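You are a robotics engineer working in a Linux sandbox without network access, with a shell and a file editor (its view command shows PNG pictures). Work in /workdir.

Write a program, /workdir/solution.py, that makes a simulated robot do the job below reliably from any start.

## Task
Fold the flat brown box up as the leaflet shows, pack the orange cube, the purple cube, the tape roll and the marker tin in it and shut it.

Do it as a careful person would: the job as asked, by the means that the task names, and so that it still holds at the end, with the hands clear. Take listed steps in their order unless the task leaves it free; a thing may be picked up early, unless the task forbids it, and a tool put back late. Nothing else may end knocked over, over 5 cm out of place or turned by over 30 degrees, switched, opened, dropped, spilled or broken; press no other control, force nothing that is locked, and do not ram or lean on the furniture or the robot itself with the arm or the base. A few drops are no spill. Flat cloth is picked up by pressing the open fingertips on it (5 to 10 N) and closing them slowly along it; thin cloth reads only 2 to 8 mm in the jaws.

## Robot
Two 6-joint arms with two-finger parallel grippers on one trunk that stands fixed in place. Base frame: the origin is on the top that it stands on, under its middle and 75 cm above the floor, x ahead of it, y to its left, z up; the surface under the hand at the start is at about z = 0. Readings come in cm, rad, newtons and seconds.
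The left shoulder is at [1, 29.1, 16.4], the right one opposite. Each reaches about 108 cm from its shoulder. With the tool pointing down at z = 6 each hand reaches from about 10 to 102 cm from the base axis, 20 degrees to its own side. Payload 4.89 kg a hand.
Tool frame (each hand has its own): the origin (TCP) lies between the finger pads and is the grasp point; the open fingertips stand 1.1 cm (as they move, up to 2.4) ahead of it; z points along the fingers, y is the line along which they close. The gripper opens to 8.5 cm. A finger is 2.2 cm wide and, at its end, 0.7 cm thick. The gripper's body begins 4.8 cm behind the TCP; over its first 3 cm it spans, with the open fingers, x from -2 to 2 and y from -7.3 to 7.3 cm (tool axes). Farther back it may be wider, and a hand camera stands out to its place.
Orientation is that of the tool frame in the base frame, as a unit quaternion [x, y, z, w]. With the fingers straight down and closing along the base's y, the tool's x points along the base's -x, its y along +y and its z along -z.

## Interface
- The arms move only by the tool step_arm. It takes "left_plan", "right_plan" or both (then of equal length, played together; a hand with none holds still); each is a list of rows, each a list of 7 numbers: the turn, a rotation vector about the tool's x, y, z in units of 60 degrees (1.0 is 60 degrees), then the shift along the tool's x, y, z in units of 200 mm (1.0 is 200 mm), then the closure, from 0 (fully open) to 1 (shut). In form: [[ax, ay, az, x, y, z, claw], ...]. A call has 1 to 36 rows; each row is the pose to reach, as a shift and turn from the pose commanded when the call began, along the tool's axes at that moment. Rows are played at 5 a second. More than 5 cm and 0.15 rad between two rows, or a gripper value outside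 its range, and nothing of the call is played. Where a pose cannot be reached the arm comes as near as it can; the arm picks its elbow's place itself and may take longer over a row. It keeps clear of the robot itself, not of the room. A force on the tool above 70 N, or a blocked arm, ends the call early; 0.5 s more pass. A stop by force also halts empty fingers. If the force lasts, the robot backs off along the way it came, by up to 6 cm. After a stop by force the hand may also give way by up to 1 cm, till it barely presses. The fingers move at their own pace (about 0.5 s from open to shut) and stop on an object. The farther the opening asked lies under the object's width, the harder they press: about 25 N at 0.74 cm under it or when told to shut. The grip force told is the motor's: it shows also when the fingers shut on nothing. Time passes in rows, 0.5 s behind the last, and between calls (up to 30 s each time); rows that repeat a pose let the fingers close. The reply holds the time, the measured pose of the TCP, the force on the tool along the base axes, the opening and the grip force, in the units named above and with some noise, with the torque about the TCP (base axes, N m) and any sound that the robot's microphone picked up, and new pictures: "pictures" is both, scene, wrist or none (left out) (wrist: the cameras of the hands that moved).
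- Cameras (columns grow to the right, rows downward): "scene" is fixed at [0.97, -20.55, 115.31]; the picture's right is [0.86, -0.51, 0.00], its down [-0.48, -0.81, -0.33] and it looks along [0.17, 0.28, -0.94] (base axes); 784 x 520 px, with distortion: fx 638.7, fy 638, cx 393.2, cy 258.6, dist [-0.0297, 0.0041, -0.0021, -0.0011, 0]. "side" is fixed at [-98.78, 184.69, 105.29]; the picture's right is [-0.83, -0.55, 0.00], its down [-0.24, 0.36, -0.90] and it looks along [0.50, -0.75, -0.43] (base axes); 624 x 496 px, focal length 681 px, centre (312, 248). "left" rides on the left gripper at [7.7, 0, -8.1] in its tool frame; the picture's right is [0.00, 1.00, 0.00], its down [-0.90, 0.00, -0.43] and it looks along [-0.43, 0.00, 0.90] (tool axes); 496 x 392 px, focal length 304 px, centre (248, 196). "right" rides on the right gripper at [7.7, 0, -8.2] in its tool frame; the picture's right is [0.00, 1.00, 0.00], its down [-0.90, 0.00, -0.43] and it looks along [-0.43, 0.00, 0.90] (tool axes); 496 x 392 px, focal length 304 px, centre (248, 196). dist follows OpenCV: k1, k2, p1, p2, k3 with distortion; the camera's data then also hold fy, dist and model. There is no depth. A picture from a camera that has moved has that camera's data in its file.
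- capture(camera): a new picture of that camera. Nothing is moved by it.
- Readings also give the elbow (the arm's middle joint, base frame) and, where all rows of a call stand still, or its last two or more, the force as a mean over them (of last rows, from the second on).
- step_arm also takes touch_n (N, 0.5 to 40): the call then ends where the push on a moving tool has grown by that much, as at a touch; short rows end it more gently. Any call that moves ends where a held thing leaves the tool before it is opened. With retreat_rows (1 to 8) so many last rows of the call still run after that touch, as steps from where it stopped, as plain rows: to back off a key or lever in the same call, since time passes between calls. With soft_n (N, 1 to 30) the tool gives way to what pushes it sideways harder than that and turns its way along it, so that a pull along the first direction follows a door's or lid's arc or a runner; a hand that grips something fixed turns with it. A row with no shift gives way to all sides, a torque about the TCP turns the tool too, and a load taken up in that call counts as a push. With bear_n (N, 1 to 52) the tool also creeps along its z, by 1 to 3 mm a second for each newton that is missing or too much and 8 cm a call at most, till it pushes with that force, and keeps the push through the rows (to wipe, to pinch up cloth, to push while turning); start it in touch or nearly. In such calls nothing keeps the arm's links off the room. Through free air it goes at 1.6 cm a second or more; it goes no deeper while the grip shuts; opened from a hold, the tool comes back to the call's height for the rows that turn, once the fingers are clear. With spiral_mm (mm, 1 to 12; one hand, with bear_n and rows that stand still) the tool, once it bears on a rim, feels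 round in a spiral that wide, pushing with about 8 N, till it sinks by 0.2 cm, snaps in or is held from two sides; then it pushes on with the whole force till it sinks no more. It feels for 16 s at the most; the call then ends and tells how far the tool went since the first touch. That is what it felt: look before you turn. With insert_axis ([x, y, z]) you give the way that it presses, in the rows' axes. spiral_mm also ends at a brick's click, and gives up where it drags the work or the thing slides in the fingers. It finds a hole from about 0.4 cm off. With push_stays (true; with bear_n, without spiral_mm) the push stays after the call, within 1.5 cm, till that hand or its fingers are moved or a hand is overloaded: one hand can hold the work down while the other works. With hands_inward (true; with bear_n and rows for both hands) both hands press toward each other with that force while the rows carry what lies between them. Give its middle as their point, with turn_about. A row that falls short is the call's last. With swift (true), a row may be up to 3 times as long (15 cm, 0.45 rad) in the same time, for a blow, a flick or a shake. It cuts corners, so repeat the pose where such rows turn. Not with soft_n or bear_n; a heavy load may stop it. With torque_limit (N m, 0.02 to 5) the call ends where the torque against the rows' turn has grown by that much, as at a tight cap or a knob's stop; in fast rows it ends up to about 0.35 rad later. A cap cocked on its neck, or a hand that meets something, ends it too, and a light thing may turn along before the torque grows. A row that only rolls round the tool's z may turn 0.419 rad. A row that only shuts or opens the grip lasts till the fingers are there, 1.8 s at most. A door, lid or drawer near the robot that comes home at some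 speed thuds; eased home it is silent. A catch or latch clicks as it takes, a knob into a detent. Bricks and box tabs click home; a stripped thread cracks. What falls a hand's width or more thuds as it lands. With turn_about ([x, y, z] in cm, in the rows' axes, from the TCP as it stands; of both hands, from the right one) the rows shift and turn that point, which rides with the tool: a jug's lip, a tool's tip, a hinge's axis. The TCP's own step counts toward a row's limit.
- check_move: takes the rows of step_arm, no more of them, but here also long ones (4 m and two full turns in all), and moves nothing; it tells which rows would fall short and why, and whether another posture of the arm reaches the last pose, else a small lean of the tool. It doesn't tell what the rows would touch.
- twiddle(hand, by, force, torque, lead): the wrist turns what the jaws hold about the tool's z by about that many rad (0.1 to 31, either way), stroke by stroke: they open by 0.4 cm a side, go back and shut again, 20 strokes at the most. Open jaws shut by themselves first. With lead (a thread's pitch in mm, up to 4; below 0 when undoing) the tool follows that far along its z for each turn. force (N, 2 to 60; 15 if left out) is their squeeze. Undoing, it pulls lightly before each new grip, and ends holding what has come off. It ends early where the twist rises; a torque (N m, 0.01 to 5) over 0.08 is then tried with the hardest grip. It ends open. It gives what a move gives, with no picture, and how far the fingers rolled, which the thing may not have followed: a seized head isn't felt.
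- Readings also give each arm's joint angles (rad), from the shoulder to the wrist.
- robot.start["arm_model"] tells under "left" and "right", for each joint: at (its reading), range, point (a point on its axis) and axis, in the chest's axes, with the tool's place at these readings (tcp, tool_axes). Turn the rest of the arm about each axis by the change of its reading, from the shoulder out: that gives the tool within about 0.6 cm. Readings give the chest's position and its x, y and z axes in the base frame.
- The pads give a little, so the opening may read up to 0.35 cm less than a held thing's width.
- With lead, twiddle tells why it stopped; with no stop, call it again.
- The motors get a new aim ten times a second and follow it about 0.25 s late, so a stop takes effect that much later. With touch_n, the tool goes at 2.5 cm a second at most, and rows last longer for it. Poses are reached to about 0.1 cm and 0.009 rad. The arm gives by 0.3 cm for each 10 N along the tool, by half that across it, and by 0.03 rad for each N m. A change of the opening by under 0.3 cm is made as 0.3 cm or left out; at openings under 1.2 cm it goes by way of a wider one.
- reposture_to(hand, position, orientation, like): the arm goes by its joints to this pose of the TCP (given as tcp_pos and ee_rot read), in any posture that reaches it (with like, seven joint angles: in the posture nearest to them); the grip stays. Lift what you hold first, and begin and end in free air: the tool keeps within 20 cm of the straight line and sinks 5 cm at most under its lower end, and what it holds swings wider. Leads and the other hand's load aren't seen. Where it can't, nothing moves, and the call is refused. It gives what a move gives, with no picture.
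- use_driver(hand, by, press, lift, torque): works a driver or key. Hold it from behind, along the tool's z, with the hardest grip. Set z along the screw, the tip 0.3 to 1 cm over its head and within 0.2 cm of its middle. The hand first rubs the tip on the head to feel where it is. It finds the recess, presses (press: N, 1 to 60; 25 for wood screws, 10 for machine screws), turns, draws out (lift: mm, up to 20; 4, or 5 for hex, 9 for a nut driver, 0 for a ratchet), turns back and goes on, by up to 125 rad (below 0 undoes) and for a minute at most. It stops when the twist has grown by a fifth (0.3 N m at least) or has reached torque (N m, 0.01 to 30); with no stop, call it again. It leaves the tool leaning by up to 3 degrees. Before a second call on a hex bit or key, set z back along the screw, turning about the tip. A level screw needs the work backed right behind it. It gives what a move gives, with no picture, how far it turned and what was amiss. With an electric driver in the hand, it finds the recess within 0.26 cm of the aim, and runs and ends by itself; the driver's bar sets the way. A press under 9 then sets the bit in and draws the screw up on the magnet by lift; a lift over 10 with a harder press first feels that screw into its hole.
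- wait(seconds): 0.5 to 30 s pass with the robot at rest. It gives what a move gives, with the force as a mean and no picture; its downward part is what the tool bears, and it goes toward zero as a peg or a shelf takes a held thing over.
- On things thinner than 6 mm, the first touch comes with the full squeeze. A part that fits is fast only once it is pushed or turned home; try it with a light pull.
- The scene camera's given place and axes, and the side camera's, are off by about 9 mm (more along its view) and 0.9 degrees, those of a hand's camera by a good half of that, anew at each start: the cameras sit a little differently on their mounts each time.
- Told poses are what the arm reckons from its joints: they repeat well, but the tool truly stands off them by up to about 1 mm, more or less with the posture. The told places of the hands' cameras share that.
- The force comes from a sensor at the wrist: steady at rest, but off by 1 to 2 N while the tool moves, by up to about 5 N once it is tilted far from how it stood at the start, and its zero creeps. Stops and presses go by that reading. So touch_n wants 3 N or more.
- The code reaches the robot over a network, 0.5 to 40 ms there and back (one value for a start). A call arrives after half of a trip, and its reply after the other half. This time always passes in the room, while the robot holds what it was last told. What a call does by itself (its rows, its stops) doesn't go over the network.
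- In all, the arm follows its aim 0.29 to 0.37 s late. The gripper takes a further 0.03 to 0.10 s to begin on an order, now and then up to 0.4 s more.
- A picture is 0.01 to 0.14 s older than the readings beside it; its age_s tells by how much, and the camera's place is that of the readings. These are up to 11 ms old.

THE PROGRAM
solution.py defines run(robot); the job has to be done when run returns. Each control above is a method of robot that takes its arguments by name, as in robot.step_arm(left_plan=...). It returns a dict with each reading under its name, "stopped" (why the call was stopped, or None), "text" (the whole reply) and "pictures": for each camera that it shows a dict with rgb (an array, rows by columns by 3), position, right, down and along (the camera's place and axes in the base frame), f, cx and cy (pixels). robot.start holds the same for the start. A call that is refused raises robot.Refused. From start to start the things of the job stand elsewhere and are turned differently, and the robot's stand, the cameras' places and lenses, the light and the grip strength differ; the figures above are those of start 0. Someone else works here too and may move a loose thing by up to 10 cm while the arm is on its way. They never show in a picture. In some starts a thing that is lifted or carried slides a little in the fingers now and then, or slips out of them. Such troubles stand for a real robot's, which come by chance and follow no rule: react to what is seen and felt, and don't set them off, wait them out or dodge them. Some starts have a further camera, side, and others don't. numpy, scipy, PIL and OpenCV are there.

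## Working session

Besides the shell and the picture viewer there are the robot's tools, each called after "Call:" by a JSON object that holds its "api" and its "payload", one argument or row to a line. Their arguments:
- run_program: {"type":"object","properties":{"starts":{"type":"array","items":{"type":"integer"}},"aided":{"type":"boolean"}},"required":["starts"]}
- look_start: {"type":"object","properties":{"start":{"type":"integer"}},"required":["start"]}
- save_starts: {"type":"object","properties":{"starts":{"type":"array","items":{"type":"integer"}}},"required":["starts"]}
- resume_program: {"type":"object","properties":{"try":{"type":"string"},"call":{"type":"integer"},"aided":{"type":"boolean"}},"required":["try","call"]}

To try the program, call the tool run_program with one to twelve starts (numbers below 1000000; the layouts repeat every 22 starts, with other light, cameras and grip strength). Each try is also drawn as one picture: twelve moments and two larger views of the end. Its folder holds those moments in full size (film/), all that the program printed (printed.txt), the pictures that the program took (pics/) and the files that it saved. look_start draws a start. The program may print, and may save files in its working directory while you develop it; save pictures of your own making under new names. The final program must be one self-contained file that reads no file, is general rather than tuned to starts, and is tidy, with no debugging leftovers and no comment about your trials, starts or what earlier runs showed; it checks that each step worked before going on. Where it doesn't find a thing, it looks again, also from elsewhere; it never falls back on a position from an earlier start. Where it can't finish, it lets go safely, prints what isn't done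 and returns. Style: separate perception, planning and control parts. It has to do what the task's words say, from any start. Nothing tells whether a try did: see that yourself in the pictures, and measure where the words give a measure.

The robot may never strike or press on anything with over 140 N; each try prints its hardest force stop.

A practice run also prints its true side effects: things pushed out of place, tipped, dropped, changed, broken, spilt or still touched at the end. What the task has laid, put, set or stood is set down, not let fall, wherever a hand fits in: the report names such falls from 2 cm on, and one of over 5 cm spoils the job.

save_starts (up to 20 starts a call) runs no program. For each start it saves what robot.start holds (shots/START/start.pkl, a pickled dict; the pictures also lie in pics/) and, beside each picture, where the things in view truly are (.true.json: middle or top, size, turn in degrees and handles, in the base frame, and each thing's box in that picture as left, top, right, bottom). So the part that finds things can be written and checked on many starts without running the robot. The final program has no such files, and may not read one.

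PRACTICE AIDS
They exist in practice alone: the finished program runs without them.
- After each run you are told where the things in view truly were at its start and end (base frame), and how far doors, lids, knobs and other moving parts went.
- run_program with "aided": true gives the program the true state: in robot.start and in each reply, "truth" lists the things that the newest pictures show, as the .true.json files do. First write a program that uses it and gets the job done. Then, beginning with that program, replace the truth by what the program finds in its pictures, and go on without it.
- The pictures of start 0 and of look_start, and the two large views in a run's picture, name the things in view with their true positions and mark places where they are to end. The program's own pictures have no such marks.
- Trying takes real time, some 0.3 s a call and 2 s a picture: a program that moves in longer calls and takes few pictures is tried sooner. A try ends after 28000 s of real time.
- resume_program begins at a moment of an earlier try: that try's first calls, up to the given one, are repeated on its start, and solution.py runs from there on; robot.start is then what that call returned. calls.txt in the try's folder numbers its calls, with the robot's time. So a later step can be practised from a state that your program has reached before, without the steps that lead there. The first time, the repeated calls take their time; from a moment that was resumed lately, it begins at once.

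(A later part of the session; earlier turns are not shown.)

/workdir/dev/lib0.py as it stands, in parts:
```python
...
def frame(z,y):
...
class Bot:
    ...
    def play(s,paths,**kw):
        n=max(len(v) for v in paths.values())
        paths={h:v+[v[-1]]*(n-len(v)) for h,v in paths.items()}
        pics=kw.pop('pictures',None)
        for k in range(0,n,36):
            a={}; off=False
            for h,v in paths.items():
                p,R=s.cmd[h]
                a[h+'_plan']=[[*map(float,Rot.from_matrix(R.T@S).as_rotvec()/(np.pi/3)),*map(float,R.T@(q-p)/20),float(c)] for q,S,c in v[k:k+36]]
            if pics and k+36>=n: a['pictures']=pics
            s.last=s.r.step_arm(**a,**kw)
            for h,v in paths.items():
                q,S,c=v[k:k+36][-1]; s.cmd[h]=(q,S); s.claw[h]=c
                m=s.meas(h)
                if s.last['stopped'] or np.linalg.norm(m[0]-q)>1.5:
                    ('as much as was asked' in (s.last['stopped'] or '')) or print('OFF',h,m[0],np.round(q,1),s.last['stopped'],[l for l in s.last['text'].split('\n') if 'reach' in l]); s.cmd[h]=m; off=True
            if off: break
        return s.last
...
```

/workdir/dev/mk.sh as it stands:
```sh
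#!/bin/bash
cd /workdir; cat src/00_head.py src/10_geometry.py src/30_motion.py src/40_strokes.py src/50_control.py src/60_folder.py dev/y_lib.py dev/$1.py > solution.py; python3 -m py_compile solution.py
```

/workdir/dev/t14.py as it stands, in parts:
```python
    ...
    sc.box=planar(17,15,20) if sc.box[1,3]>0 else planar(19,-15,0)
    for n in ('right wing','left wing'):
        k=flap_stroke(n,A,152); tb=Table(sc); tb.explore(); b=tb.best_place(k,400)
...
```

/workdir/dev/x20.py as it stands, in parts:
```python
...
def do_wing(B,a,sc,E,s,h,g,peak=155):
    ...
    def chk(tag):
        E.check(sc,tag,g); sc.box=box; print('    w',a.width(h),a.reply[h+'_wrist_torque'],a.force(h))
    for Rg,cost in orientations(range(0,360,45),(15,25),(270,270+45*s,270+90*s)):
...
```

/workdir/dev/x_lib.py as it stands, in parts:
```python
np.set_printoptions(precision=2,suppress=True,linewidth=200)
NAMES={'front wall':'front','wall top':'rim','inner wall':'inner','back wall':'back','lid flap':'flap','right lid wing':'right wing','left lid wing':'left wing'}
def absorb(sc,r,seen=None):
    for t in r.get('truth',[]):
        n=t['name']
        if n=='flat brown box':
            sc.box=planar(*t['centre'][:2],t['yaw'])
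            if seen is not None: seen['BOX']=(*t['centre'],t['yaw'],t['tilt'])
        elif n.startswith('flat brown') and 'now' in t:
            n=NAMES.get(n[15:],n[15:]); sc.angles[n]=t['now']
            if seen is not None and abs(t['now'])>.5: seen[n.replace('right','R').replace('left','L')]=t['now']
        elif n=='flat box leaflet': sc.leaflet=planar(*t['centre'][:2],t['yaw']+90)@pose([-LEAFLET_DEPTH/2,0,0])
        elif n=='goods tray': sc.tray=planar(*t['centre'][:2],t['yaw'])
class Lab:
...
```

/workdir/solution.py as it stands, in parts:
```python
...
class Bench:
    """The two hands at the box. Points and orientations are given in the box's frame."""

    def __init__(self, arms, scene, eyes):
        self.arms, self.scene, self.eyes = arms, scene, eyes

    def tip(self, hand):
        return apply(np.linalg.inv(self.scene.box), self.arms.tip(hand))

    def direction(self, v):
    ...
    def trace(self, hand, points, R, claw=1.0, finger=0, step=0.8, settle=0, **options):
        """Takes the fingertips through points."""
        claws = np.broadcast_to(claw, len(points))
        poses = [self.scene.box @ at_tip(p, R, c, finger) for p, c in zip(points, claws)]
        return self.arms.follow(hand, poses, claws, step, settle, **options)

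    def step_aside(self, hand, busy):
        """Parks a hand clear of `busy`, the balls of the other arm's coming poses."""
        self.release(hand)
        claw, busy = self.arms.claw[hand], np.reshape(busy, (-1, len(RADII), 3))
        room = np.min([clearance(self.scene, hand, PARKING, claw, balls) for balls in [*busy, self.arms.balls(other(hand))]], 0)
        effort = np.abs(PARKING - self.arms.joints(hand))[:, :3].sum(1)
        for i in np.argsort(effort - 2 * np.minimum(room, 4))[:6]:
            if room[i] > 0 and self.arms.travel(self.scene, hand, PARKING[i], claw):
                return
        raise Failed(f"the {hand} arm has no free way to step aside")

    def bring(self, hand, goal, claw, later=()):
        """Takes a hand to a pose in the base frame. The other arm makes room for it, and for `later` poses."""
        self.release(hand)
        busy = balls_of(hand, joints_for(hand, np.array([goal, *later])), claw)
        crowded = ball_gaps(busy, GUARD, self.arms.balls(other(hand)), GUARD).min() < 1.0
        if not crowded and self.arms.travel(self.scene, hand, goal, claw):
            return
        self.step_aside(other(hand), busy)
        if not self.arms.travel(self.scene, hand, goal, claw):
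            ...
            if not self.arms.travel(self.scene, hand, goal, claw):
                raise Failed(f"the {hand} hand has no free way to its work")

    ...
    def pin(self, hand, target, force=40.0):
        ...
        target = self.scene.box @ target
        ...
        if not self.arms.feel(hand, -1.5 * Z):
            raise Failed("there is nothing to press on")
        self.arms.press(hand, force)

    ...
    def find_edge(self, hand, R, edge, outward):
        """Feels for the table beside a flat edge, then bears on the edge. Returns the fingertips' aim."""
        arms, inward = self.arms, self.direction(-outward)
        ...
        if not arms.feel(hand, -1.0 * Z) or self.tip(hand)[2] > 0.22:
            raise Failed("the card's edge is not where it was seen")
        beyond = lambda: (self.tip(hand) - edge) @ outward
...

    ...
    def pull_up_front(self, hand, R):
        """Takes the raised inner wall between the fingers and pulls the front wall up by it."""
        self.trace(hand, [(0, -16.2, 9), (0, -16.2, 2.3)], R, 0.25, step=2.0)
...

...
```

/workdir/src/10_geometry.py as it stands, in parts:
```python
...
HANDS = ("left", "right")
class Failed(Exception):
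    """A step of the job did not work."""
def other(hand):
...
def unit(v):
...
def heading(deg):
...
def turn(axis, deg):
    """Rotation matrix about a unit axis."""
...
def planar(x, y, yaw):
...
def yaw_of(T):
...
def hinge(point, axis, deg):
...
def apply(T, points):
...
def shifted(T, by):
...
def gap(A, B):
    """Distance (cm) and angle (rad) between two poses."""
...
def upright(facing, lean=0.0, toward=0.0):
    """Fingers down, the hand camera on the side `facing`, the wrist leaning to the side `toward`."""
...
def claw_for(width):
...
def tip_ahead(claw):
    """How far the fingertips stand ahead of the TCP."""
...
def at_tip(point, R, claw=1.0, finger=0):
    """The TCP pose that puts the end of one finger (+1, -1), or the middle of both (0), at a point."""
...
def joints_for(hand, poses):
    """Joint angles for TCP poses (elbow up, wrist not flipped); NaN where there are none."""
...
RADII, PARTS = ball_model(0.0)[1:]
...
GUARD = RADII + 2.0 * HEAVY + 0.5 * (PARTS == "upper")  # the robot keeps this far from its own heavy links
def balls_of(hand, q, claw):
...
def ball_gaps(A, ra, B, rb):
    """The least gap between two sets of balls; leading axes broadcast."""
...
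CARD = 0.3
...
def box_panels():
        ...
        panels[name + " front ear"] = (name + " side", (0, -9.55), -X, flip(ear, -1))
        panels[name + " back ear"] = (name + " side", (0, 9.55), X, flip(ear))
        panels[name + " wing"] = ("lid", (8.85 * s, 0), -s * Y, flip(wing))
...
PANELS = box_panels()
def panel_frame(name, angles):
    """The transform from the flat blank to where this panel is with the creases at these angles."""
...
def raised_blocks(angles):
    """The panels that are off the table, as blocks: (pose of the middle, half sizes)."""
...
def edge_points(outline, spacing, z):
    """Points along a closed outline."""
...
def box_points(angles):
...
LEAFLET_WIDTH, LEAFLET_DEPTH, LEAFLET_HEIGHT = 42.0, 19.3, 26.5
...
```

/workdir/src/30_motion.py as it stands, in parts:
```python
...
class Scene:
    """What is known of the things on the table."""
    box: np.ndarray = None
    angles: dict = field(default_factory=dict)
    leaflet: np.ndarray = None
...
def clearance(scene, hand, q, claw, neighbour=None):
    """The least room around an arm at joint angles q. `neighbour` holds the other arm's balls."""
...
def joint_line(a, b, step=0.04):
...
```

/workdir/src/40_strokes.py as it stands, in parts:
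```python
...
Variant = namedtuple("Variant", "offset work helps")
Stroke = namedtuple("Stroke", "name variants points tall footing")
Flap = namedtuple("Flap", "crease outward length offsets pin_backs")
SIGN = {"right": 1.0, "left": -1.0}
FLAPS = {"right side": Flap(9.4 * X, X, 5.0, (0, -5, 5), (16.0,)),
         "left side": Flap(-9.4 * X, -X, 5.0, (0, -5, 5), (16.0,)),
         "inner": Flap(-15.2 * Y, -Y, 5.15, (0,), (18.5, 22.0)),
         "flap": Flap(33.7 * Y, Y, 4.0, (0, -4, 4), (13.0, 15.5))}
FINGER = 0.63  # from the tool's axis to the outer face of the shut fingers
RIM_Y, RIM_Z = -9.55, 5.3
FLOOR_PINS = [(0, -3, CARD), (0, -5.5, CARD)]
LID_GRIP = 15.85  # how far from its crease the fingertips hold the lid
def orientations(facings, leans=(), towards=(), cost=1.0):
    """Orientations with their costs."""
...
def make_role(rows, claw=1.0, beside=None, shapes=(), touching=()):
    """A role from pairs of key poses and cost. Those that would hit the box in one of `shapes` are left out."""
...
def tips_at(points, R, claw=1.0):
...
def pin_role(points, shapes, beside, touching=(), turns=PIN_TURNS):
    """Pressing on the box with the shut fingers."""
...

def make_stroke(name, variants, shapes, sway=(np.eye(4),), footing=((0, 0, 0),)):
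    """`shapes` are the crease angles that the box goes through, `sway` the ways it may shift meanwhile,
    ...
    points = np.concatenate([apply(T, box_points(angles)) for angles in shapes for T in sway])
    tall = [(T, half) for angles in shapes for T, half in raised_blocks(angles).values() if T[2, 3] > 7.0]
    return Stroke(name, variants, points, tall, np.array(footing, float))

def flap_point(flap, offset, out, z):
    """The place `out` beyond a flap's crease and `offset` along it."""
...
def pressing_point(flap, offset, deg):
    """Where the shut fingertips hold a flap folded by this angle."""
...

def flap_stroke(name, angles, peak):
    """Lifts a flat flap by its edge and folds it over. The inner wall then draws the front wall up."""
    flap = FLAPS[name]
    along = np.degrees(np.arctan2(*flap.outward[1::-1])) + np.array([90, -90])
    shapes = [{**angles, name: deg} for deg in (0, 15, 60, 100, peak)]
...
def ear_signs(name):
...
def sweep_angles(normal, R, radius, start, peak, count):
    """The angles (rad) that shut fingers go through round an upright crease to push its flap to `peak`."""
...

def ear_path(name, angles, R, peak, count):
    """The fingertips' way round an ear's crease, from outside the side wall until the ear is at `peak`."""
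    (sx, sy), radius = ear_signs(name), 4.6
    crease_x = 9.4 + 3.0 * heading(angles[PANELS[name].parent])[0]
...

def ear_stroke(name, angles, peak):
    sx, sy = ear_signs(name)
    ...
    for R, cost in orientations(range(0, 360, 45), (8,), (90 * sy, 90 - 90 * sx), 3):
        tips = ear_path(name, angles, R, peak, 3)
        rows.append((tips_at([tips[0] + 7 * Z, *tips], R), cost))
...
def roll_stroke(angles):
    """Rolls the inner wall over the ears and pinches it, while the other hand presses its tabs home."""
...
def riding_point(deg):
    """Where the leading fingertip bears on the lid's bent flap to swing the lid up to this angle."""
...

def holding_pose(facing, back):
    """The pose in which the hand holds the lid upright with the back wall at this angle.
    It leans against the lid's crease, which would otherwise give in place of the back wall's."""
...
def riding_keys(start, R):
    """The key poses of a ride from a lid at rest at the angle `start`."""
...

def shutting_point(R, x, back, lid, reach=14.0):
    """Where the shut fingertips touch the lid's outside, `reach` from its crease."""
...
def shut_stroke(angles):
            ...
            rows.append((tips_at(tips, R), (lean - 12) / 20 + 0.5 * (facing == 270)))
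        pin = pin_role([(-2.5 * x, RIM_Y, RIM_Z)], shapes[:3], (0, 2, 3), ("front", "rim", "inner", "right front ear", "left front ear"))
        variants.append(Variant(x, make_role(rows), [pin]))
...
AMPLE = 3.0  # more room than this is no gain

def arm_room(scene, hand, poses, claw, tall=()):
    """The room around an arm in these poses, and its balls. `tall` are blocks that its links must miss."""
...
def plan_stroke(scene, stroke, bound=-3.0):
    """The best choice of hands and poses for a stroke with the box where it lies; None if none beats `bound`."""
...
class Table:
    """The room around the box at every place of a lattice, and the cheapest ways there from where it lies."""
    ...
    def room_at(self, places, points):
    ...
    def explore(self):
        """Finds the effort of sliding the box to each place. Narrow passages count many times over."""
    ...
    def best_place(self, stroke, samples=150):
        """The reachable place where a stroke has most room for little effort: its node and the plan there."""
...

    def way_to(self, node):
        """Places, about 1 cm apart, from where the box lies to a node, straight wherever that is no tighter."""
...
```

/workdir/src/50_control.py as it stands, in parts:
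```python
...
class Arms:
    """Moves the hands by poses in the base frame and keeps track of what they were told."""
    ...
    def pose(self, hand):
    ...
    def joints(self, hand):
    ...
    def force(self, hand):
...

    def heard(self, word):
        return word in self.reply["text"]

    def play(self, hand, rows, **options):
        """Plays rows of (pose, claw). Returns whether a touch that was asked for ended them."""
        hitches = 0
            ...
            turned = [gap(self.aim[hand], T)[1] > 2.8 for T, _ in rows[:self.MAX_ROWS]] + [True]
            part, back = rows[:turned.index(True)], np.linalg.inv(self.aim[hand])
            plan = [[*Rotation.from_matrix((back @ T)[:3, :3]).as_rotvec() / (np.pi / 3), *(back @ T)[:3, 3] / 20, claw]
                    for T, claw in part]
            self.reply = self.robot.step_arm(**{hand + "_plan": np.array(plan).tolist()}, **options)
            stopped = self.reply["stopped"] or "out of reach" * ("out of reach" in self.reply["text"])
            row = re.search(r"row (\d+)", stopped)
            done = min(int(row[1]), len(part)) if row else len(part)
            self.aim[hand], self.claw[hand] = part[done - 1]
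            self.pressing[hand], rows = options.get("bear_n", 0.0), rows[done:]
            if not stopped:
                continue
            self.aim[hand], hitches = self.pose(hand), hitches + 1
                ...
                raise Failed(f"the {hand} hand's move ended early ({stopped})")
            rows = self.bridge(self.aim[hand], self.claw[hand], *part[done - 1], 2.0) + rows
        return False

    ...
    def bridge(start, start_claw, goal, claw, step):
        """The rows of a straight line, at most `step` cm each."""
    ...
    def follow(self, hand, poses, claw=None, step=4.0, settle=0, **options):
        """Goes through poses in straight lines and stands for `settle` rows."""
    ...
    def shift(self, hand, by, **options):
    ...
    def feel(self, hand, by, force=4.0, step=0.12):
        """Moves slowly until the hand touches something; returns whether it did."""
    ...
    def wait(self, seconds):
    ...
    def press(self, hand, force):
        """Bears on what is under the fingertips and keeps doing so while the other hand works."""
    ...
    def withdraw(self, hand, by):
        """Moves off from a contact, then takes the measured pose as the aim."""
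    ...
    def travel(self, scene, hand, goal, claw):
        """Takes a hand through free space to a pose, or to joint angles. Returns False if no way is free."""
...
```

```bash
cd /workdir; python3 - <<'E'
s=open('src/40_strokes.py').read()
i=s.index('def holding_pose'); j=s.index('def shutting_point')
s=s[:i]+'''def riding_keys(start, R, x):
    """The key poses of a ride from a lid at rest at the angle `start`."""
    outside = riding_point(start) + 3.0 * np.roll(heading(start), 1)
    tips = [outside + 6 * Z, outside, riding_point((start + 90) / 2), riding_point(90)]
    return tips_at([tip + [x, 1.75, 0] for tip in tips], R)


def swing_stroke(angles):
    """Swings the lid up by its bent flap."""
    shapes = [{**angles, "lid": deg} for deg in (angles["lid"], 10, 45, 90)]
    turns = orientations((0, 180), (10,), (0, 180), 2)
    work = make_role([(riding_keys(angles["lid"], R, 0), cost) for R, cost in turns], 0.7)
    return make_stroke("swing", [Variant(0, work, [pin_role(FLOOR_PINS, shapes, range(4))])], shapes)


def holding_pose(R, x, back):
    """The pose in which a hand that took the upright lid with orientation R holds the back wall at an angle.
    It leans against the lid's crease, which would otherwise give in place of the back wall's."""
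    angles = {"back": back, "lid": 90 - back + np.interp(back, [0, 50, 82], [0, 2, 4])}
    tip = apply(panel_frame("lid", angles), [x, 15 + LID_GRIP, CARD])
    return at_tip(tip, turn(-X, np.interp(back, [30, 82], [0, 20])) @ R)


def wing_path(sign, R, count, grip):
    """The fingertips' way round a wing's crease while the upright lid is held at the height and depth of `grip`."""
    radius, peak = 3.3, PEAKS["wing"]
    sweep = sweep_angles(heading(90 - peak) * [sign, 1, 0], R, radius, -50, peak, count)
    return np.column_stack([sign * (8.85 + radius * np.cos(sweep)), grip[1] + 0.15 - radius * np.sin(sweep),
                            np.full(count, grip[2] - 1.8)])


def lid_stroke(angles, wings):
    """Takes hold of the lid, stands the back wall up by it and holds it while the wings are folded."""
    shapes = [angles, {**angles, "back": 0, "lid": 90}]
    holding = {**angles, "back": BACK_HELD, "lid": 90 - BACK_HELD, "flap": 172}
    grip = apply(holding_pose(upright(0), 0, BACK_HELD), [0, 0, tip_ahead(1.0)])
    helps = [pin_role(FLOOR_PINS, shapes + [holding], (0, 3, 4, 5))]
    for wing in wings:
        sign = SIGN[wing.split()[0]]
        turns = orientations(range(0, 360, 45), (15, 25, 35), [270 + sign * deg for deg in (0, 45, 90)], 0.5)
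        paths = [(wing_path(sign, R, 4, grip), R, cost) for R, cost in turns]
        helps.append(make_role([(tips_at([tips[0] + 6 * Z, *tips], R), cost) for tips, R, cost in paths],
                               1.0, (6,), [holding], (wing,)))
    variants = []
    for x in (0, -2, 2):
        rows = [(riding_keys(angles["back"] + angles["lid"], R, x) + [holding_pose(R, x, b) for b in (0, 82, BACK_HELD)],
                 cost + abs(x) / 5) for R, cost in orientations((0, 180), (10,), (0, 180), 0.6)]
        variants.append(Variant(x, make_role(rows, 0.7), helps))
    sway = [hinge(grip, Z, deg) for deg in (0, -7, 7)]
    return make_stroke("lid", variants, shapes + [{**holding, "back": 45, "lid": 20}], sway)


'''+s[j:]
s=s.replace('''FINGER = 0.63''','''PEAKS = {"side": 152, "ear": 145, "inner": 115, "flap": 112, "wing": 158}  # card springs back by about 0.4
BACK_HELD = 64
FINGER = 0.63''')
s=s.replace('"flap": Flap(33.7 * Y, Y, 4.0, (0, -4, 4), (13.0, 15.5))}','"flap": Flap(33.7 * Y, Y, 4.0, (0,), (27.0, 36.7))}')
s=s.replace('def flap_stroke(name, angles, peak):','def flap_stroke(name, angles):').replace('''    flap = FLAPS[name]
    along =''','''    flap, peak = FLAPS[name], PEAKS[name.split()[-1]]
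    along =''')
s=s.replace("def ear_path(name, angles, R, peak, count):","def ear_path(name, angles, R, count):").replace('''    """The fingertips' way round an ear's crease, from outside the side wall until the ear is at `peak`."""
    (sx, sy), radius = ear_signs(name), 4.6''','''    """The fingertips' way round an ear's crease, from outside the side wall."""
    (sx, sy), radius, peak = ear_signs(name), 4.6, PEAKS["ear"]''').replace("def ear_stroke(name, angles, peak):","def ear_stroke(name, angles):").replace("ear_path(name, angles, R, peak, 3)","ear_path(name, angles, R, 3)")
s=s.replace('''def arm_room(scene, hand, poses, claw, tall=()):''','''def arm_room(scene, hand, poses, claw, tall=()):''')
s+='''

def sliding_role(angles):
    """The grips by which the box can be slid: a pinch on a standing wall, or open fingers on the flat blank."""
    walls = [((9.4 * s, y), 90) for side, s in SIGN.items() if angles[side + " side"] > 55 for y in (-4, 0, 4)]
    walls += [((x, RIM_Y), 0) for x in (-4, 0, 4) if angles["rim"] > 70]
    rows = [(tips_at([(*spot, 10), (*spot, 2.8)], R), cost) for spot, along in walls
            for R, cost in orientations((along, along + 180), (12, 24), (along, along + 180))]
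    if rows:
        return make_role(rows, WALL_CLAW, None, [angles], [name for name in PANELS if name not in LID_PANELS])
    return make_role([(tips_at([(x, y, 7), (x, y, CARD)], R, 0.0), np.hypot(x, y - 7) / 8) for x in (-4, 0, 4)
                      for y in (-3, 2, 7, 12, 17) for R, _ in orientations(range(0, 360, 45))], 0.0)


def plan_slide(scene, way):
    """The hand and grip that take the box farthest along a way: the hand, its key poses, and how many places."""
    role, tall, best = sliding_role(scene.angles), tall_blocks([scene.angles]), (-99.0, None, None, 0)
    for hand in HANDS:
        alive, rooms, last = np.arange(len(role.poses)), np.minimum(role.rooms, AMPLE), None
        for count, place in enumerate(way, 1):
            poses = place @ role.poses[alive]
            room = arm_room(scene, hand, poses, role.claw, [(place @ T, half) for T, half in tall])[0].min(1)
            roll = joints_for(hand, poses[:, 1])[:, 5]
            good = (room > 0.3) & (np.abs(roll - (roll if last is None else last)) < 1)
            alive, rooms, last = alive[good], np.minimum(rooms, room)[good], roll[good]
            if not len(alive):
                break
            scores = 0.25 * count + 2.0 * (count == len(way)) + rooms - role.costs[alive]
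            if count > 1 and scores.max() > best[0]:
                best = (scores.max(), hand, role.poses[alive[scores.argmax()]], count)
    return best[1:] + (role.claw,)


# ======================================================================================
# Planning: where to look from
# ======================================================================================
CAMERA = np.array([7.7, 0, -8.1])
SIGHT = unit([-0.26, 0, 0.97])  # the middle of what the fingers leave free of the picture


def hidden_by(eye, points, balls, radii):
    """Which points lie behind some ball as seen from each eye."""
    rays, offsets = points - eye[..., None, :], balls - eye[..., None, :]
    lengths = np.linalg.norm(rays, axis=-1)[..., None]
    along = rays @ np.swapaxes(offsets, -1, -2) / lengths
    aside = (offsets ** 2).sum(-1)[..., None, :] - along ** 2
    return ((aside < radii ** 2) & (along > 2.5) & (along < lengths)).any(-1)


def plan_views(scene, hand, q, claw, neighbour, points, distances):
    """Poses from which a hand's camera sees the points, best first, each with its merit."""
    turns = np.array([upright(facing, lean, facing + toward) for facing in range(0, 360, 30)
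                      for lean, toward in ((0, 0), (15, 0), (18, 90), (18, 180), (18, 270))])
    middle = (points.min(0) + points.max(0)) / 2
    poses = np.array([pose(middle - R @ (CAMERA + distance * SIGHT), R) for R in turns for distance in distances])
    goals = joints_for(hand, poses)
    free = clearance(scene, hand, goals, claw, neighbour) > 2.0
    poses, goals = poses[free], goals[free]
    eyes = poses[:, :3, 3] + poses[:, :3, :3] @ CAMERA
    rays = (points - eyes[:, None]) @ poses[:, :3, :3] @ turn(Y, -25.5)
    seen = (np.abs(rays[..., 0]) < 0.6 * rays[..., 2]) & (np.abs(rays[..., 1]) < 0.77 * rays[..., 2])
    seen &= ~hidden_by(eyes, points, balls_of(hand, goals, claw), RADII) & ~hidden_by(eyes, points, neighbour, RADII)
    merit = seen.mean(1) - 0.05 * np.linalg.norm(goals - q, axis=1) - 0.004 * np.linalg.norm(eyes - middle, axis=1)
    return [(merit[i], hand, poses[i]) for i in np.argsort(-merit)]
'''
s=s.replace('''    tall = [(T, half) for angles in shapes for T, half in raised_blocks(angles).values() if T[2, 3] > 7.0]
    return Stroke(name, variants, points, tall, np''','''    return Stroke(name, variants, points, tall_blocks(shapes), np''')
s=s.replace('''def make_stroke(''','''def tall_blocks(shapes):
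    return [(T, half) for angles in shapes for T, half in raised_blocks(angles).values() if T[2, 3] > 7.0]


def make_stroke(''',1)
s=s.replace("BACK_HELD = 64\n",'BACK_HELD = 64\nLID_PANELS = ("lid", "flap", "right wing", "left wing")\nWALL_CLAW = claw_for(3.4)\n')
open('src/40_strokes.py','w').write(s)

s=open('src/30_motion.py').read()
s=s.replace("angles: dict = field(default_factory=dict)","angles: dict = field(default_factory=lambda: dict.fromkeys(PANELS, 0.0))")
open('src/30_motion.py','w').write(s)

s=open('src/50_control.py').read()
s=s.replace('''            part, back = rows[:turned.index(True)], np.linalg.inv(self.aim[hand])
            plan = [[*Rotation.from_matrix((back @ T)[:3, :3]).as_rotvec() / (np.pi / 3), *(back @ T)[:3, 3] / 20, claw]
                    for T, claw in part]
            self.reply = self.robot.step_arm(**{hand + "_plan": np.array(plan).tolist()}, **options)
''','''            part = rows[:turned.index(True)]
            plans = {hand + "_plan": self.encode(hand, part)}
            if partner:
                plans[other(hand) + "_plan"] = self.encode(other(hand), partner[-len(rows):][:len(part)])
            self.reply = self.robot.step_arm(**plans, **options)
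''')
s=s.replace('''    def play(self, hand, rows, **options):
        """Plays rows of (pose, claw). Returns whether a touch that was asked for ended them."""''','''    def encode(self, hand, rows):
        moves = np.linalg.inv(self.aim[hand]) @ np.array([T for T, _ in rows])
        turns = Rotation.from_matrix(moves[:, :3, :3]).as_rotvec() / (np.pi / 3)
        return np.column_stack([turns, moves[:, :3, 3] / 20, [claw for _, claw in rows]]).tolist()

    def play(self, hand, rows, partner=(), **options):
        """Plays rows of (pose, claw), with as many `partner` rows for the other hand if they are given.
        Returns whether a touch that was asked for ended them."""''')
s=s.replace('''            self.aim[hand], self.claw[hand] = part[done - 1]
''','''            self.aim[hand], self.claw[hand] = part[done - 1]
            if partner:
                self.aim[other(hand)] = partner[done - 1 - len(rows)][0]
''')
s=s.replace('''            rows = self.bridge(self.aim[hand], self.claw[hand], *part[done - 1], 2.0) + rows
''','''            rows, partner = self.bridge(self.aim[hand], self.claw[hand], *part[done - 1], 2.0) + rows, ()
''')
s=s.replace('''    def heard(self, word):
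        return word in self.reply["text"]
''','''    def squeeze(self, hand):
        return self.reply[hand + "_gripper_force"]
''')
open('src/50_control.py','w').write(s)
E
cat > src/60_folder.py <<'E'
# ======================================================================================
# Control: getting the hands and the box into place
# ======================================================================================
PARKING = np.array([[pan, lift, elbow, lift + elbow, np.pi / 2, 0.0] for pan in np.arange(-1.8, 1.1, 0.2)
                    for lift, elbow in ((-0.3, 1.75), (-0.5, 1.7), (0.1, 1.3))])


class Bench:
    """The two hands at the box. Points and orientations are given in the box's frame."""

    def __init__(self, arms, scene, eyes):
        self.arms, self.scene, self.eyes = arms, scene, eyes

    def tip(self, hand):
        return apply(np.linalg.inv(self.scene.box), self.arms.tip(hand))

    def direction(self, v):
        return self.scene.box[:3, :3] @ v

    def trace(self, hand, points, R, claw=1.0, finger=0, step=0.8, settle=0, **options):
        """Takes the fingertips through points."""
        claws = np.broadcast_to(claw, len(points))
        poses = [self.scene.box @ at_tip(p, R, c, finger) for p, c in zip(points, claws)]
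        return self.arms.follow(hand, poses, claws, step, settle, **options)

    def release(self, hand):
        if self.arms.pressing[hand]:
            self.arms.withdraw(hand, 7 * Z)

    def step_aside(self, hand, busy, places=()):
        """Parks a hand clear of `busy`, the balls of the other arm's coming poses, and of the box's coming places."""
        arms = self.arms
        self.release(hand)
        parking = np.vstack([arms.joints(hand), PARKING])
        parking[:, 5] = np.clip(parking[0, 5], -2.0, 2.0)
        balls = balls_of(hand, parking, arms.claw[hand])
        rooms = [ball_gaps(balls, GUARD, each, GUARD) for each in [*np.reshape(busy, (-1, len(RADII), 3)), arms.balls(other(hand))]]
        rooms += [clearance(replace(self.scene, box=box), hand, parking, arms.claw[hand]) for box in [self.scene.box, *places]]
        room, effort = np.min(rooms, 0), np.abs(parking - parking[0])[:, :3].sum(1)
        for i in np.argsort(effort - 2 * np.minimum(room, 4))[:6]:
            if room[i] > 0 and (i == 0 or arms.travel(self.scene, hand, parking[i], arms.claw[hand])):
                return
        raise Failed(f"the {hand} arm has no free way to step aside")

    def bring(self, hand, goal, claw, later=()):
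        """Takes a hand to a pose in the base frame. The other arm makes room for it, and for `later` poses."""
        arms = self.arms
        self.release(hand)
        busy = balls_of(hand, joints_for(hand, np.array([goal, *later])), claw)
        crowded = ball_gaps(busy, GUARD, arms.balls(other(hand)), GUARD).min() < 1.0
        if not crowded and arms.travel(self.scene, hand, goal, claw):
            return
        self.step_aside(other(hand), busy)
        if not arms.travel(self.scene, hand, goal, claw):
            self.step_aside(other(hand), balls_of(hand, joint_line(arms.joints(hand), joints_for(hand, goal), 0.3), claw))
            self.reach(hand, goal, claw)

    def reach(self, hand, goal, claw=1.0):
        """Takes a hand to a pose in the base frame while the other stays where it is."""
        if not self.arms.travel(self.scene, hand, goal, claw):
            raise Failed(f"the {hand} hand has no free way to its work")

    def bring_both(self, plan, claw):
        goals = {plan.hand: (self.scene.box @ plan.work[0], claw), other(plan.hand): (self.scene.box @ plan.helps[0][0], 1.0)}
        apart = lambda hand: ball_gaps(balls_of(hand, joints_for(hand, goals[hand][0]), 1.0), GUARD, self.arms.balls(other(hand)), GUARD)
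        for first in sorted(HANDS, key=apart, reverse=True):
            self.bring(first, *goals[first])
            if self.arms.travel(self.scene, other(first), *goals[other(first)]):
                return
        raise Failed("the hands have no free way to their work")

    def view(self, points, distances):
        """Takes one hand's camera to where it has a good view of the points; returns that hand."""
        arms = self.arms
        for hand in HANDS:
            self.release(hand)
        for attempt in range(3):
            views = [view for hand in HANDS for view in plan_views(
                self.scene, hand, arms.joints(hand), arms.claw[hand], arms.balls(other(hand)), points, distances)[:3]]
            for merit, hand, goal in sorted(views, key=lambda view: -view[0]):
                if (merit > 0.5 or attempt == 2) and arms.travel(self.scene, hand, goal, arms.claw[hand]):
                    return hand
            nearest = sorted(HANDS, key=lambda hand: np.linalg.norm((arms.tip(hand) - points.mean(0))[:2]))[attempt == 0]
            self.step_aside(nearest, [np.linspace(points.mean(0), points.mean(0) + 60 * Z, len(RADII))])
        raise Failed("no hand gets a view")

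    def inspect(self, *panels):
        """Looks at the box, above all at these panels, and updates where it lies and how it is folded."""
        angles = self.scene.angles
        points = [box_points(angles)[::6]]
        points += [apply(panel_frame(name, angles), edge_points(PANELS[name].outline, 1.5, 0)) for name in panels]
        hand = self.view(apply(self.scene.box, np.concatenate(points)), (34, 42, 50))
        self.eyes.find_box(self.scene, [hand], panels)

    def pin(self, hand, keys, force=40.0):
        """Presses the box down with the shut fingers, from the first key pose at the second."""
        target = self.scene.box @ keys[1]
        self.arms.follow(hand, [shifted(target, 0.8 * Z)], step=1.5)
        if not self.arms.feel(hand, -1.6 * Z):
            raise Failed("there is nothing to press on")
        self.arms.press(hand, force)

    def slide(self, way):
        """Slides the box along a way, as far as one grip takes it."""
        arms, scene = self.arms, self.scene
        hand, keys, count, claw = plan_slide(scene, way)
        if hand is None:
            raise Failed("no hand can slide the box")
        poses = way[:count] @ keys[1]
        self.step_aside(other(hand), balls_of(hand, joints_for(hand, poses[::3]), claw), way[:count:3])
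        self.bring(hand, scene.box @ keys[0], claw)
        if not self.eyes.confirm_box(scene, [hand]):
            return
        if claw:
            arms.follow(hand, [scene.box @ keys[1]], step=1.5)
            arms.follow(hand, [arms.aim[hand]] * 3, [claw_for(1.4), claw_for(0.9), 1.0], settle=1)
            if arms.width(hand) < 0.12:
                arms.withdraw(hand, 7 * Z)
                raise Failed("the wall is not between the fingers")
            arms.follow(hand, poses[2::2].tolist() + [poses[-1]], step=2.5, settle=1)
            arms.grip(hand, claw)
        else:
            self.drag(hand, way[:count], keys[1])
        scene.box = way[count - 1]
        arms.withdraw(hand, 7 * Z)

    def drag(self, hand, way, grip):
        """Drags the flat blank by friction; the fingers slip a little, so they go farther than it should."""
        arms = self.arms
        arms.follow(hand, [shifted(self.scene.box @ grip, 0.8 * Z)], step=1.5)
        if not arms.feel(hand, -1.6 * Z):
            raise Failed("there is nothing to press on")
        arms.shift(hand, -0.45 * Z, settle=2)
        sunk = (arms.aim[hand] - way[0] @ grip)[2, 3] * Z
        arms.follow(hand, shifted(way[1:] @ grip, sunk), step=1.5, settle=2)

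    def take_up(self, strokes_for, claw=1.0):
        """Slides the box to where one of the strokes has room and brings both hands there. Returns the plan."""
        scene, goal = self.scene, None
        for _ in range(12):
            strokes, table = strokes_for(scene.angles), Table(scene)
            plans = [plan_stroke(scene, stroke) for stroke in strokes if table.room_at(scene.box[None], stroke.points)[0] > 0]
            plan = max(filter(None, plans), key=lambda plan: plan.score, default=None)
            if plan is None or plan.score < 1.0:
                table.explore()
                if goal is None or not np.isfinite(table.effort[goal[1]]):
                    goal = table.best_of(strokes)
                if plan is None or plan.room < 0.2 or plan.score < goal[2].score - 0.5:
                    print('  move to', table.place(goal[1])[:2, 3], yaw_of(table.place(goal[1])).round(), 'for', goal[2].stroke.name, round(goal[2].room, 1))
                    self.slide(table.way_to(goal[1]))
                    self.inspect()
                    continue
            print('plan', plan.stroke.name, plan.hand, round(plan.room, 1), round(plan.score, 1), 'off', plan.offset, 'z', plan.work[0][:3, 2].round(1), 't', round(self.arms.reply['time_s']))
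            self.bring_both(plan, claw)
            if self.eyes.confirm_box(scene, HANDS):
                return plan
            self.inspect()
        raise Failed("the box does not come to a place with room to work")


# ======================================================================================
# Control: the folds
# ======================================================================================
class Folder(Bench):
    """Carries out the planned strokes."""

    def find_edge(self, hand, R, edge, outward):
        """Feels for the table beside a flat edge, then bears on the edge. Returns the fingertips' aim."""
        arms, inward = self.arms, self.direction(-outward)
        self.trace(hand, [edge + 1.5 * outward + 0.6 * Z], R, step=2.0, settle=1)
        if not arms.feel(hand, -1.2 * Z) or self.tip(hand)[2] > 0.24:
            raise Failed("the card's edge is not where it was seen")
        beyond = lambda: (self.tip(hand) - edge) @ outward
        arms.feel(hand, 1.6 * inward, 6.0)
        while beyond() > -0.3 and self.tip(hand)[2] < 0.26:
            arms.shift(hand, 0.12 * inward, settle=2)
            if -arms.force(hand) @ inward - 0.6 * max(arms.force(hand)[2], 0) > 9.0:
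                print('   edge', self.tip(hand).round(2), arms.force(hand))
                return apply(np.linalg.inv(self.scene.box) @ arms.aim[hand], [0, 0, tip_ahead(1.0)])
        raise Failed("the card's edge is not where it was seen")

    def fold_flap(self, plan, hold):
        """Bears on a flap's edge, so that friction takes it along, folds it over and holds it while the crease sets."""
        hand, name, R = plan.hand, plan.stroke.name, plan.work[0][:3, :3]
        flap, peak = FLAPS[name], PEAKS[name.split()[-1]]
        self.pin(other(hand), plan.helps[0])
        edge = self.find_edge(hand, R, flap_point(flap, plan.offset, flap.length, 0), flap.outward)
        radius = flap.length - 0.45
        arc = [edge + radius * (flap.outward * (cos - 1) + Z * sin) for cos, sin, _ in map(heading, range(0, 101, 5))]
        point = lambda deg: pressing_point(flap, plan.offset, deg)
        self.trace(hand, arc + [point(deg) for deg in np.linspace(100, peak, 7)], R)
        self.arms.wait(hold)
        self.eyes.check(self.scene, 'peak', hand)
        clear = flap_point(flap, plan.offset, 4.0 if name == "inner" else 3.0, flap.length - 1.0)
        self.trace(hand, [point(deg) for deg in (peak - 20, 100)] + [clear, clear + 5 * Z], R, step=1.5)

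    def fold_ear(self, plan):
        hand, name, R = plan.hand, plan.stroke.name, plan.work[0][:3, :3]
        self.pin(other(hand), plan.helps[0])
        path = ear_path(name, self.scene.angles, R, 16)
        self.trace(hand, path[:1], R, step=2.0)
        self.trace(hand, path[1:], R)
        self.arms.wait(2.5)
        self.eyes.check(self.scene, 'peak', hand)
        self.trace(hand, [*path[-2:7:-1], path[8] + 7 * Z], R, step=1.5)

    def pull_up_front(self, plan):
        """Takes the raised inner wall between the fingers and pulls the front wall up by it."""
        hand, R = plan.hand, plan.work[0][:3, :3]
        self.trace(hand, [(0, -16.2, 9), (0, -16.2, 2.3)], R, 0.25, step=2.0)
        self.trace(hand, [(0, -15.55, 2.3)], R, 1.0, step=0.15, settle=2)
        self.eyes.check(self.scene, 'pinched', hand)
        if self.arms.width(hand) < 0.12:
            raise Failed("the inner wall is not between the fingers")
        arc = [(0, -9.9 - 5.65 * cos, 2.3 + 5.65 * sin) for cos, sin, _ in map(heading, np.linspace(0, 91, 14))]
        self.trace(hand, arc, R)
        self.arms.wait(2.0)
        self.trace(hand, [(0, -11.0, 7.8), (0, -12.5, 8), (0, -12.5, 13)], R, [1.0, 0.1, 0.1], step=1.0)

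    def roll_inner(self, plan):
        """Pushes the inner wall over the ears, pinches it to the front wall and presses its tabs home."""
        arms, hand, helper, x, R = self.arms, plan.hand, other(plan.hand), plan.offset, plan.work[0][:3, :3]
        self.pin(helper, plan.helps[0])
        self.trace(hand, [(x, -17, 7.5)], R, step=2.0)
        arc = [(x, -10.2 + 3.4 * sin - 0.5 * cos, 5.6 + 3.0 * cos + 0.3 * sin) for cos, sin, _ in map(heading, range(15, 96, 10))]
        self.trace(hand, [(x, -12, 8), (x, -10.7, 8.4), *arc], R)
        self.eyes.check(self.scene, 'arc', hand)
        inside, wide = int(np.sign(R[1, 1])), claw_for(5.0)
        self.trace(hand, [(x, -6.2, 6.3)] * 8, R, np.linspace(1, wide, 8), inside)
        self.trace(hand, [(x, -5.6, 4.0), (x, -5.6, 2.0)], R, wide, inside, step=0.4)
        self.eyes.check(self.scene, 'down', hand)
        pinch = lambda widths: self.trace(hand, [(x, -10.1 + max(w, 0.95) / 2, 2.0) for w in widths], R,
                                          [claw_for(w) for w in widths], step=0.2, settle=3)
        pinch((3.5, 2.5, 1.8))
        self.eyes.check(self.scene, 'pinch', hand)
        self.release(helper)
        for width in (1.3, 1.0, 0.7, 0.0):
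            pinch((width,))
        self.eyes.check(self.scene, 'pinched', hand)
        self.scene.angles.update(front=90, rim=90, inner=90)
        self.reach(helper, self.scene.box @ plan.helps[1][0])
        self.pin(helper, shifted(plan.helps[1], 0.3 * Z), 46.0)
        for _ in range(3):
            for width in (1.3, 1.0, 0.0):
                arms.grip(hand, claw_for(width))
            self.eyes.check(self.scene, 'ratchet', helper)
        arms.grip(hand, claw_for(3.0))
        self.release(helper)
        arms.withdraw(hand, 9 * Z)

    def ride(self, plan):
        """Bears on the bent flap with one finger and so swings the lid upright; the other finger is then behind it."""
        hand, R, start = plan.hand, plan.work[0][:3, :3], self.scene.angles["back"] + self.scene.angles["lid"]
        lead, claw = -int(np.sign(R[1, 1])), claw_for(2.8)
        points = [riding_point(deg) + plan.offset * X for deg in np.linspace(start, 90, int(90 - start) // 3 + 2)]
        self.arms.follow(hand, [self.scene.box @ plan.work[1]], step=2.0)
        self.trace(hand, points[:1], R, claw, lead, step=0.4)
        self.eyes.check(self.scene, 'on', hand)
        self.trace(hand, points[1:], R, claw, lead, step=1.5)
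        self.eyes.check(self.scene, 'ridden', hand)

    def swing_lid(self, plan):
        self.pin(other(plan.hand), plan.helps[0], 25.0)
        self.ride(plan)
        self.arms.wait(4.0)
        R = plan.work[0][:3, :3]
        back = [riding_point(deg) for deg in (80, 70, 60, 50)]
        self.trace(plan.hand, back + [back[-1] + [0, 3, 2], back[-1] + [0, 3, 7]], R, claw_for(2.8), -int(np.sign(R[1, 1])), step=1.5)

    def raise_back(self, plan):
        """Squeezes the flap to the upright lid, which folds it, and stands the back wall up by this hold."""
        arms, hand, x, R = self.arms, plan.hand, plan.offset, plan.work[0][:3, :3]
        self.pin(other(hand), plan.helps[0], 25.0)
        self.ride(plan)
        self.trace(hand, [riding_point(90) + [x, -0.2, -1]], R, claw_for(2.8), -int(np.sign(R[1, 1])), step=0.3)
        for width, y, z in ((2.4, 14.25, 16.8), (1.6, 14.65, 16), (1.1, 14.6, 16)):
            self.trace(hand, [(x, y, z)], R, claw_for(width), step=0.25, settle=1)
        self.trace(hand, [(x, 14.8, 16)], R, claw_for(1.0), step=0.25, settle=1)
        for _ in range(3):
            arms.grip(hand, 1.0)
            print('   grip', arms.width(hand), arms.squeeze(hand))
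            if arms.squeeze(hand) > 12:
                break
            arms.grip(hand, claw_for(1.3))
        if not 0.45 < arms.width(hand) < 1.0:
            raise Failed("the lid is not between the fingers")
        hold = lambda backs: arms.follow(hand, [self.scene.box @ holding_pose(R, x, back) for back in backs], step=0.7)
        hold(range(4, 83, 6))
        arms.wait(8.0)
        self.eyes.check(self.scene, 'back up', hand)
        hold(np.linspace(78, BACK_HELD, 3))
        if arms.width(hand) < 0.45:
            raise Failed("the lid slipped out of the fingers")
        self.scene.angles.update(back=BACK_HELD, lid=90 - BACK_HELD, flap=172)
        self.release(other(hand))

    def fold_wing(self, holder, keys, name):
        """Folds a wing of the held lid. The holding hand turns against the push, which twists the lid in its grip."""
        arms, hand, sign, R = self.arms, other(holder), SIGN[name.split()[0]], keys[0][:3, :3]
        path, held = wing_path(sign, R, 26, self.tip(holder)), arms.aim[holder]
        self.reach(hand, self.scene.box @ keys[0])
        self.trace(hand, path[:1], R, step=1.5)
        twists = np.interp(np.linspace(0, 1, len(path)), [0.1, 0.35, 0.5, 0.8], [0, 10, 10, 0])
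        rows = [(self.scene.box @ at_tip(point, R), 1.0) for point in path]
        partner = [(hinge(arms.tip(holder), Z, -sign * deg) @ held, 1.0) for deg in twists]
        for i, j in ((0, 7), (7, 10), (10, 13), (13, 17), (17, 26)):
            arms.play(hand, rows[i:j], partner[i:j])
            self.eyes.check(replace(self.scene, angles=dict(self.scene.angles)), 'wing', hand); print('      ', arms.width(holder), arms.reply[holder + '_wrist_torque'])
        arms.wait(5.0)
        self.trace(hand, [*path[-2:12:-1], path[13] + [3 * sign, -3, 2]], R, step=1.5)
        self.scene.angles[name] = 87

    def let_go_of_lid(self, plan):
        arms, hand = self.arms, plan.hand
        arms.shift(hand, -0.8 * Z, step=0.3)
        arms.grip(hand, claw_for(3.0))
        arms.withdraw(hand, 6 * Z)
        self.scene.angles.update(back=42, lid=18, flap=104)

    def shut(self, plan):
        """Pushes the lid up and over from behind, and presses it in."""
        arms, hand, x, R, angles = self.arms, plan.hand, plan.offset, plan.work[0][:3, :3], self.scene.angles
        self.pin(other(hand), plan.helps[0], 20.0)
        arms.follow(hand, [self.scene.box @ plan.work[1]], step=2.0)
        way = lambda backs, lids: [shutting_point(R, x, back, lid) for back, lid in zip(backs, lids)]
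        self.trace(hand, way(np.linspace(angles["back"], 62, 4), np.linspace(angles["lid"], 33, 4)), R, step=1.5)
        jammed = self.trace(hand, way(np.linspace(62, 90, 8), np.linspace(33, 55, 8)), R, touch_n=12)
        self.eyes.check(self.scene, 'half', hand)
        self.release(other(hand))
        arms.shift(other(hand), self.direction([0, -8, 3]))
        if jammed or self.trace(hand, way([90] * 8, np.linspace(55, 91, 8)), R, touch_n=12):
            raise Failed("the lid is caught")
        arms.wait(4.0)
        self.eyes.check(self.scene, 'shut', hand)
        arms.withdraw(hand, 7 * Z)
E
python3 - <<'E'
s=open('/workdir/src/40_strokes.py').read()
s=s.replace('''    def way_to(self, node):''','''    def best_of(self, strokes):
        """The best place for the first of some strokes that has a good one, or else for any."""
        best = (-9.0, None, None)
        for stroke in strokes:
            best = max(best, self.best_place(stroke), key=lambda entry: entry[0])
            if best[0] > 1.0:
                break
        if best[2] is None or best[2].room < 0.2:
            best = max([best, self.best_place(strokes[0], 700)], key=lambda entry: entry[0])
        if best[2] is None or best[2].room < 0:
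            raise Failed(f"there is no place with room for the {strokes[0].name}")
        return best

    def way_to(self, node):''')
open('/workdir/src/40_strokes.py','w').write(s)
E
cat > dev/y_lib.py <<'E'
import pickle,time
np.set_printoptions(precision=2,suppress=True,linewidth=200)
NAMES={'front wall':'front','wall top':'rim','inner wall':'inner','back wall':'back','lid flap':'flap','right lid wing':'right wing','left lid wing':'left wing'}
def short(n): return n.replace('right ','R').replace('left ','L').replace('front ear','FE').replace('back ear','BE')
def absorb(sc,r,seen=None):
    for t in r.get('truth',[]):
        n=t['name']
        if n=='flat brown box':
            sc.box=planar(*t['centre'][:2],t['yaw'])
            if seen is not None: seen['BOX']=(*t['centre'],t['yaw'],t['tilt'])
        elif n.startswith('flat brown') and 'now' in t:
            n=NAMES.get(n[15:],n[15:]); sc.angles[n]=t['now']
            if seen is not None: seen[short(n)]=t['now']
        elif n=='flat box leaflet': sc.leaflet=planar(*t['centre'][:2],t['yaw']+90)@pose([-LEAFLET_DEPTH/2,0,0])
        elif n=='goods tray': sc.tray=planar(*t['centre'][:2],t['yaw'])
class Truth:
    def __init__(s,robot,arms): s.r=robot; s.a=arms; s.last={}; s.log=[]
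    def grab(s,sc,tag,cams,keep=True):
        seen={}
        for c in cams:
            r=s.r.capture(camera=c); before=dict(sc.angles); absorb(sc,r,seen); p=dict(r['pictures'][c])
            if keep: p['rgb']=cv2.imencode('.png',p['rgb'])[1]; s.log.append(dict(tag=tag,hand=c,pic=p,truth=r.get('truth'),box=sc.box,angles=dict(sc.angles),before=before,leaflet=sc.leaflet,tray=sc.tray,reply={k:v for k,v in r.items() if k not in('pictures','text','truth')},claw=dict(s.a.claw)))
        ch={k:v for k,v in seen.items() if (v!=s.last.get(k) if k=='BOX' else abs(v-s.last.get(k,0))>2.5)}; s.last.update(ch)
        return ' '.join(f'{k}={v}' for k,v in sorted(ch.items()))
    def save(s): pickle.dump(s.log,open('log.pkl','wb'))
    def check(s,sc,tag='',h=None):
        box=sc.box; t=s.grab(replace(sc,angles=dict(sc.angles)),tag,HANDS)
        print('  ',tag,apply(np.linalg.inv(box),s.a.tip(h)).round(1),'F',(box[:3,:3].T@s.a.force(h)).round(1),'w',s.a.width(h),t)
    def find_box(s,sc,hands,panels=()): t=s.grab(sc,'look '+' '.join(panels),hands); t and print('   look',t)
    def confirm_box(s,sc,hands):
        old=sc.box; t=s.grab(sc,'confirm',hands); t and print('   confirm',t); return gap(old,sc.box)[0]<1
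def lab(robot,angles={},leaflet=None,box=None,tray=None,B=None):
    a=Arms(robot); sc=Scene(); sc.angles.update(angles)
    if leaflet: sc.leaflet=planar(*leaflet[:2],leaflet[2]+90)@pose([-LEAFLET_DEPTH/2,0,0])
    if box: sc.box=planar(*box)
    if tray: sc.tray=planar(*tray)
    absorb(sc,robot.start); E=Truth(robot,a); E.last={short(k):v for k,v in angles.items()}
    if B is None: B=sc.box[1,3]<0
    dx=5*(not B); dy=45*(not B)
    sc.clutter=((planar(48.1+dx,10.1+dy,0),np.array([4.5,4.5,8])),(planar(28.3+dx,43.3+dy,-4),np.array([12,9,3.])),(planar(43.6+dx,-83.6+dy,142),np.array([4.5,7,9.])),(planar(77+dx,-39.8+dy,0),np.array([15,19,9.])))
    return Folder(a,sc,E),a,sc,E
def job(F):
    sc=F.scene; A=sc.angles
    def until(todo,make,do,claw=1.0):
        for k in range(8):
            if not todo(): return
            do(F.take_up(lambda a:make(a,todo()),claw)); F.eyes.save()
        raise Failed('gave up')
    def side(p): F.fold_flap(p,6); A[p.stroke.name]=84; F.inspect(p.stroke.name)
    until(lambda:[n for n in ('right side','left side') if A[n]<70],lambda a,t:[flap_stroke(n,a) for n in t],side)
    def ear(p): F.fold_ear(p); A[p.stroke.name]=84; F.inspect(p.stroke.name)
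    until(lambda:[n for n in PANELS if 'ear' in n and A[n]<70],lambda a,t:[ear_stroke(n,a) for n in t],ear)
    def inner(p): F.fold_flap(p,.5); F.pull_up_front(p); A.update(front=47,inner=23); F.inspect('inner')
    until(lambda:A['front']<30,lambda a,t:[flap_stroke('inner',a)],inner)
    def roll(p): F.roll_inner(p); F.inspect('inner')
    until(lambda:A['rim']<80,lambda a,t:[roll_stroke(a)],roll)
    def flap(p): F.fold_flap(p,3); A['flap']=62; F.inspect('flap')
    until(lambda:A['flap']<40,lambda a,t:[flap_stroke('flap',a)],flap)
    def swing(p): F.swing_lid(p); A['lid']=48; F.inspect('flap')
    until(lambda:A['lid']+A['back']<30,lambda a,t:[swing_stroke(a)],swing,claw_for(2.8))
    wings=lambda:[n for n in ('right wing','left wing') if A[n]<70]
    def lid(p):
        t=wings(); F.raise_back(p)
        for n,k in zip(t,p.helps[1:]): F.fold_wing(p.hand,k,n)
        F.let_go_of_lid(p); F.inspect('lid')
    until(wings,lambda a,t:[lid_stroke(a,t)],lid,claw_for(2.8))
    def shut(p): F.shut(p); A.update(back=90,lid=90); F.inspect()
    until(lambda:A['lid']<80,lambda a,t:[shut_stroke(a)],shut)
E
cat > dev/z1.py <<'E'
def run(robot):
    F,a,sc,E=lab(robot); t0=time.time()
    try:
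        for h in HANDS: a.shift(h,(44-a.pose(h)[2,3])*Z)
        for h,s in (('left',1),('right',-1)):
            for x,y,f,l,t in ((30,25,0,0,0),(38,30,180,10,180),(28,48,90,0,0),(24,22,270,0,0)):
                if a.travel(sc,h,pose((x,y*s,42),upright(f*s,l,t)),0.0): E.grab(sc,'survey',[h])
                else: print('no survey',h,x,y)
        F.inspect(); job(F)
    finally: E.save(); print('real',time.time()-t0)
E
dev/mk.sh z1
```

```text
(no output)
```

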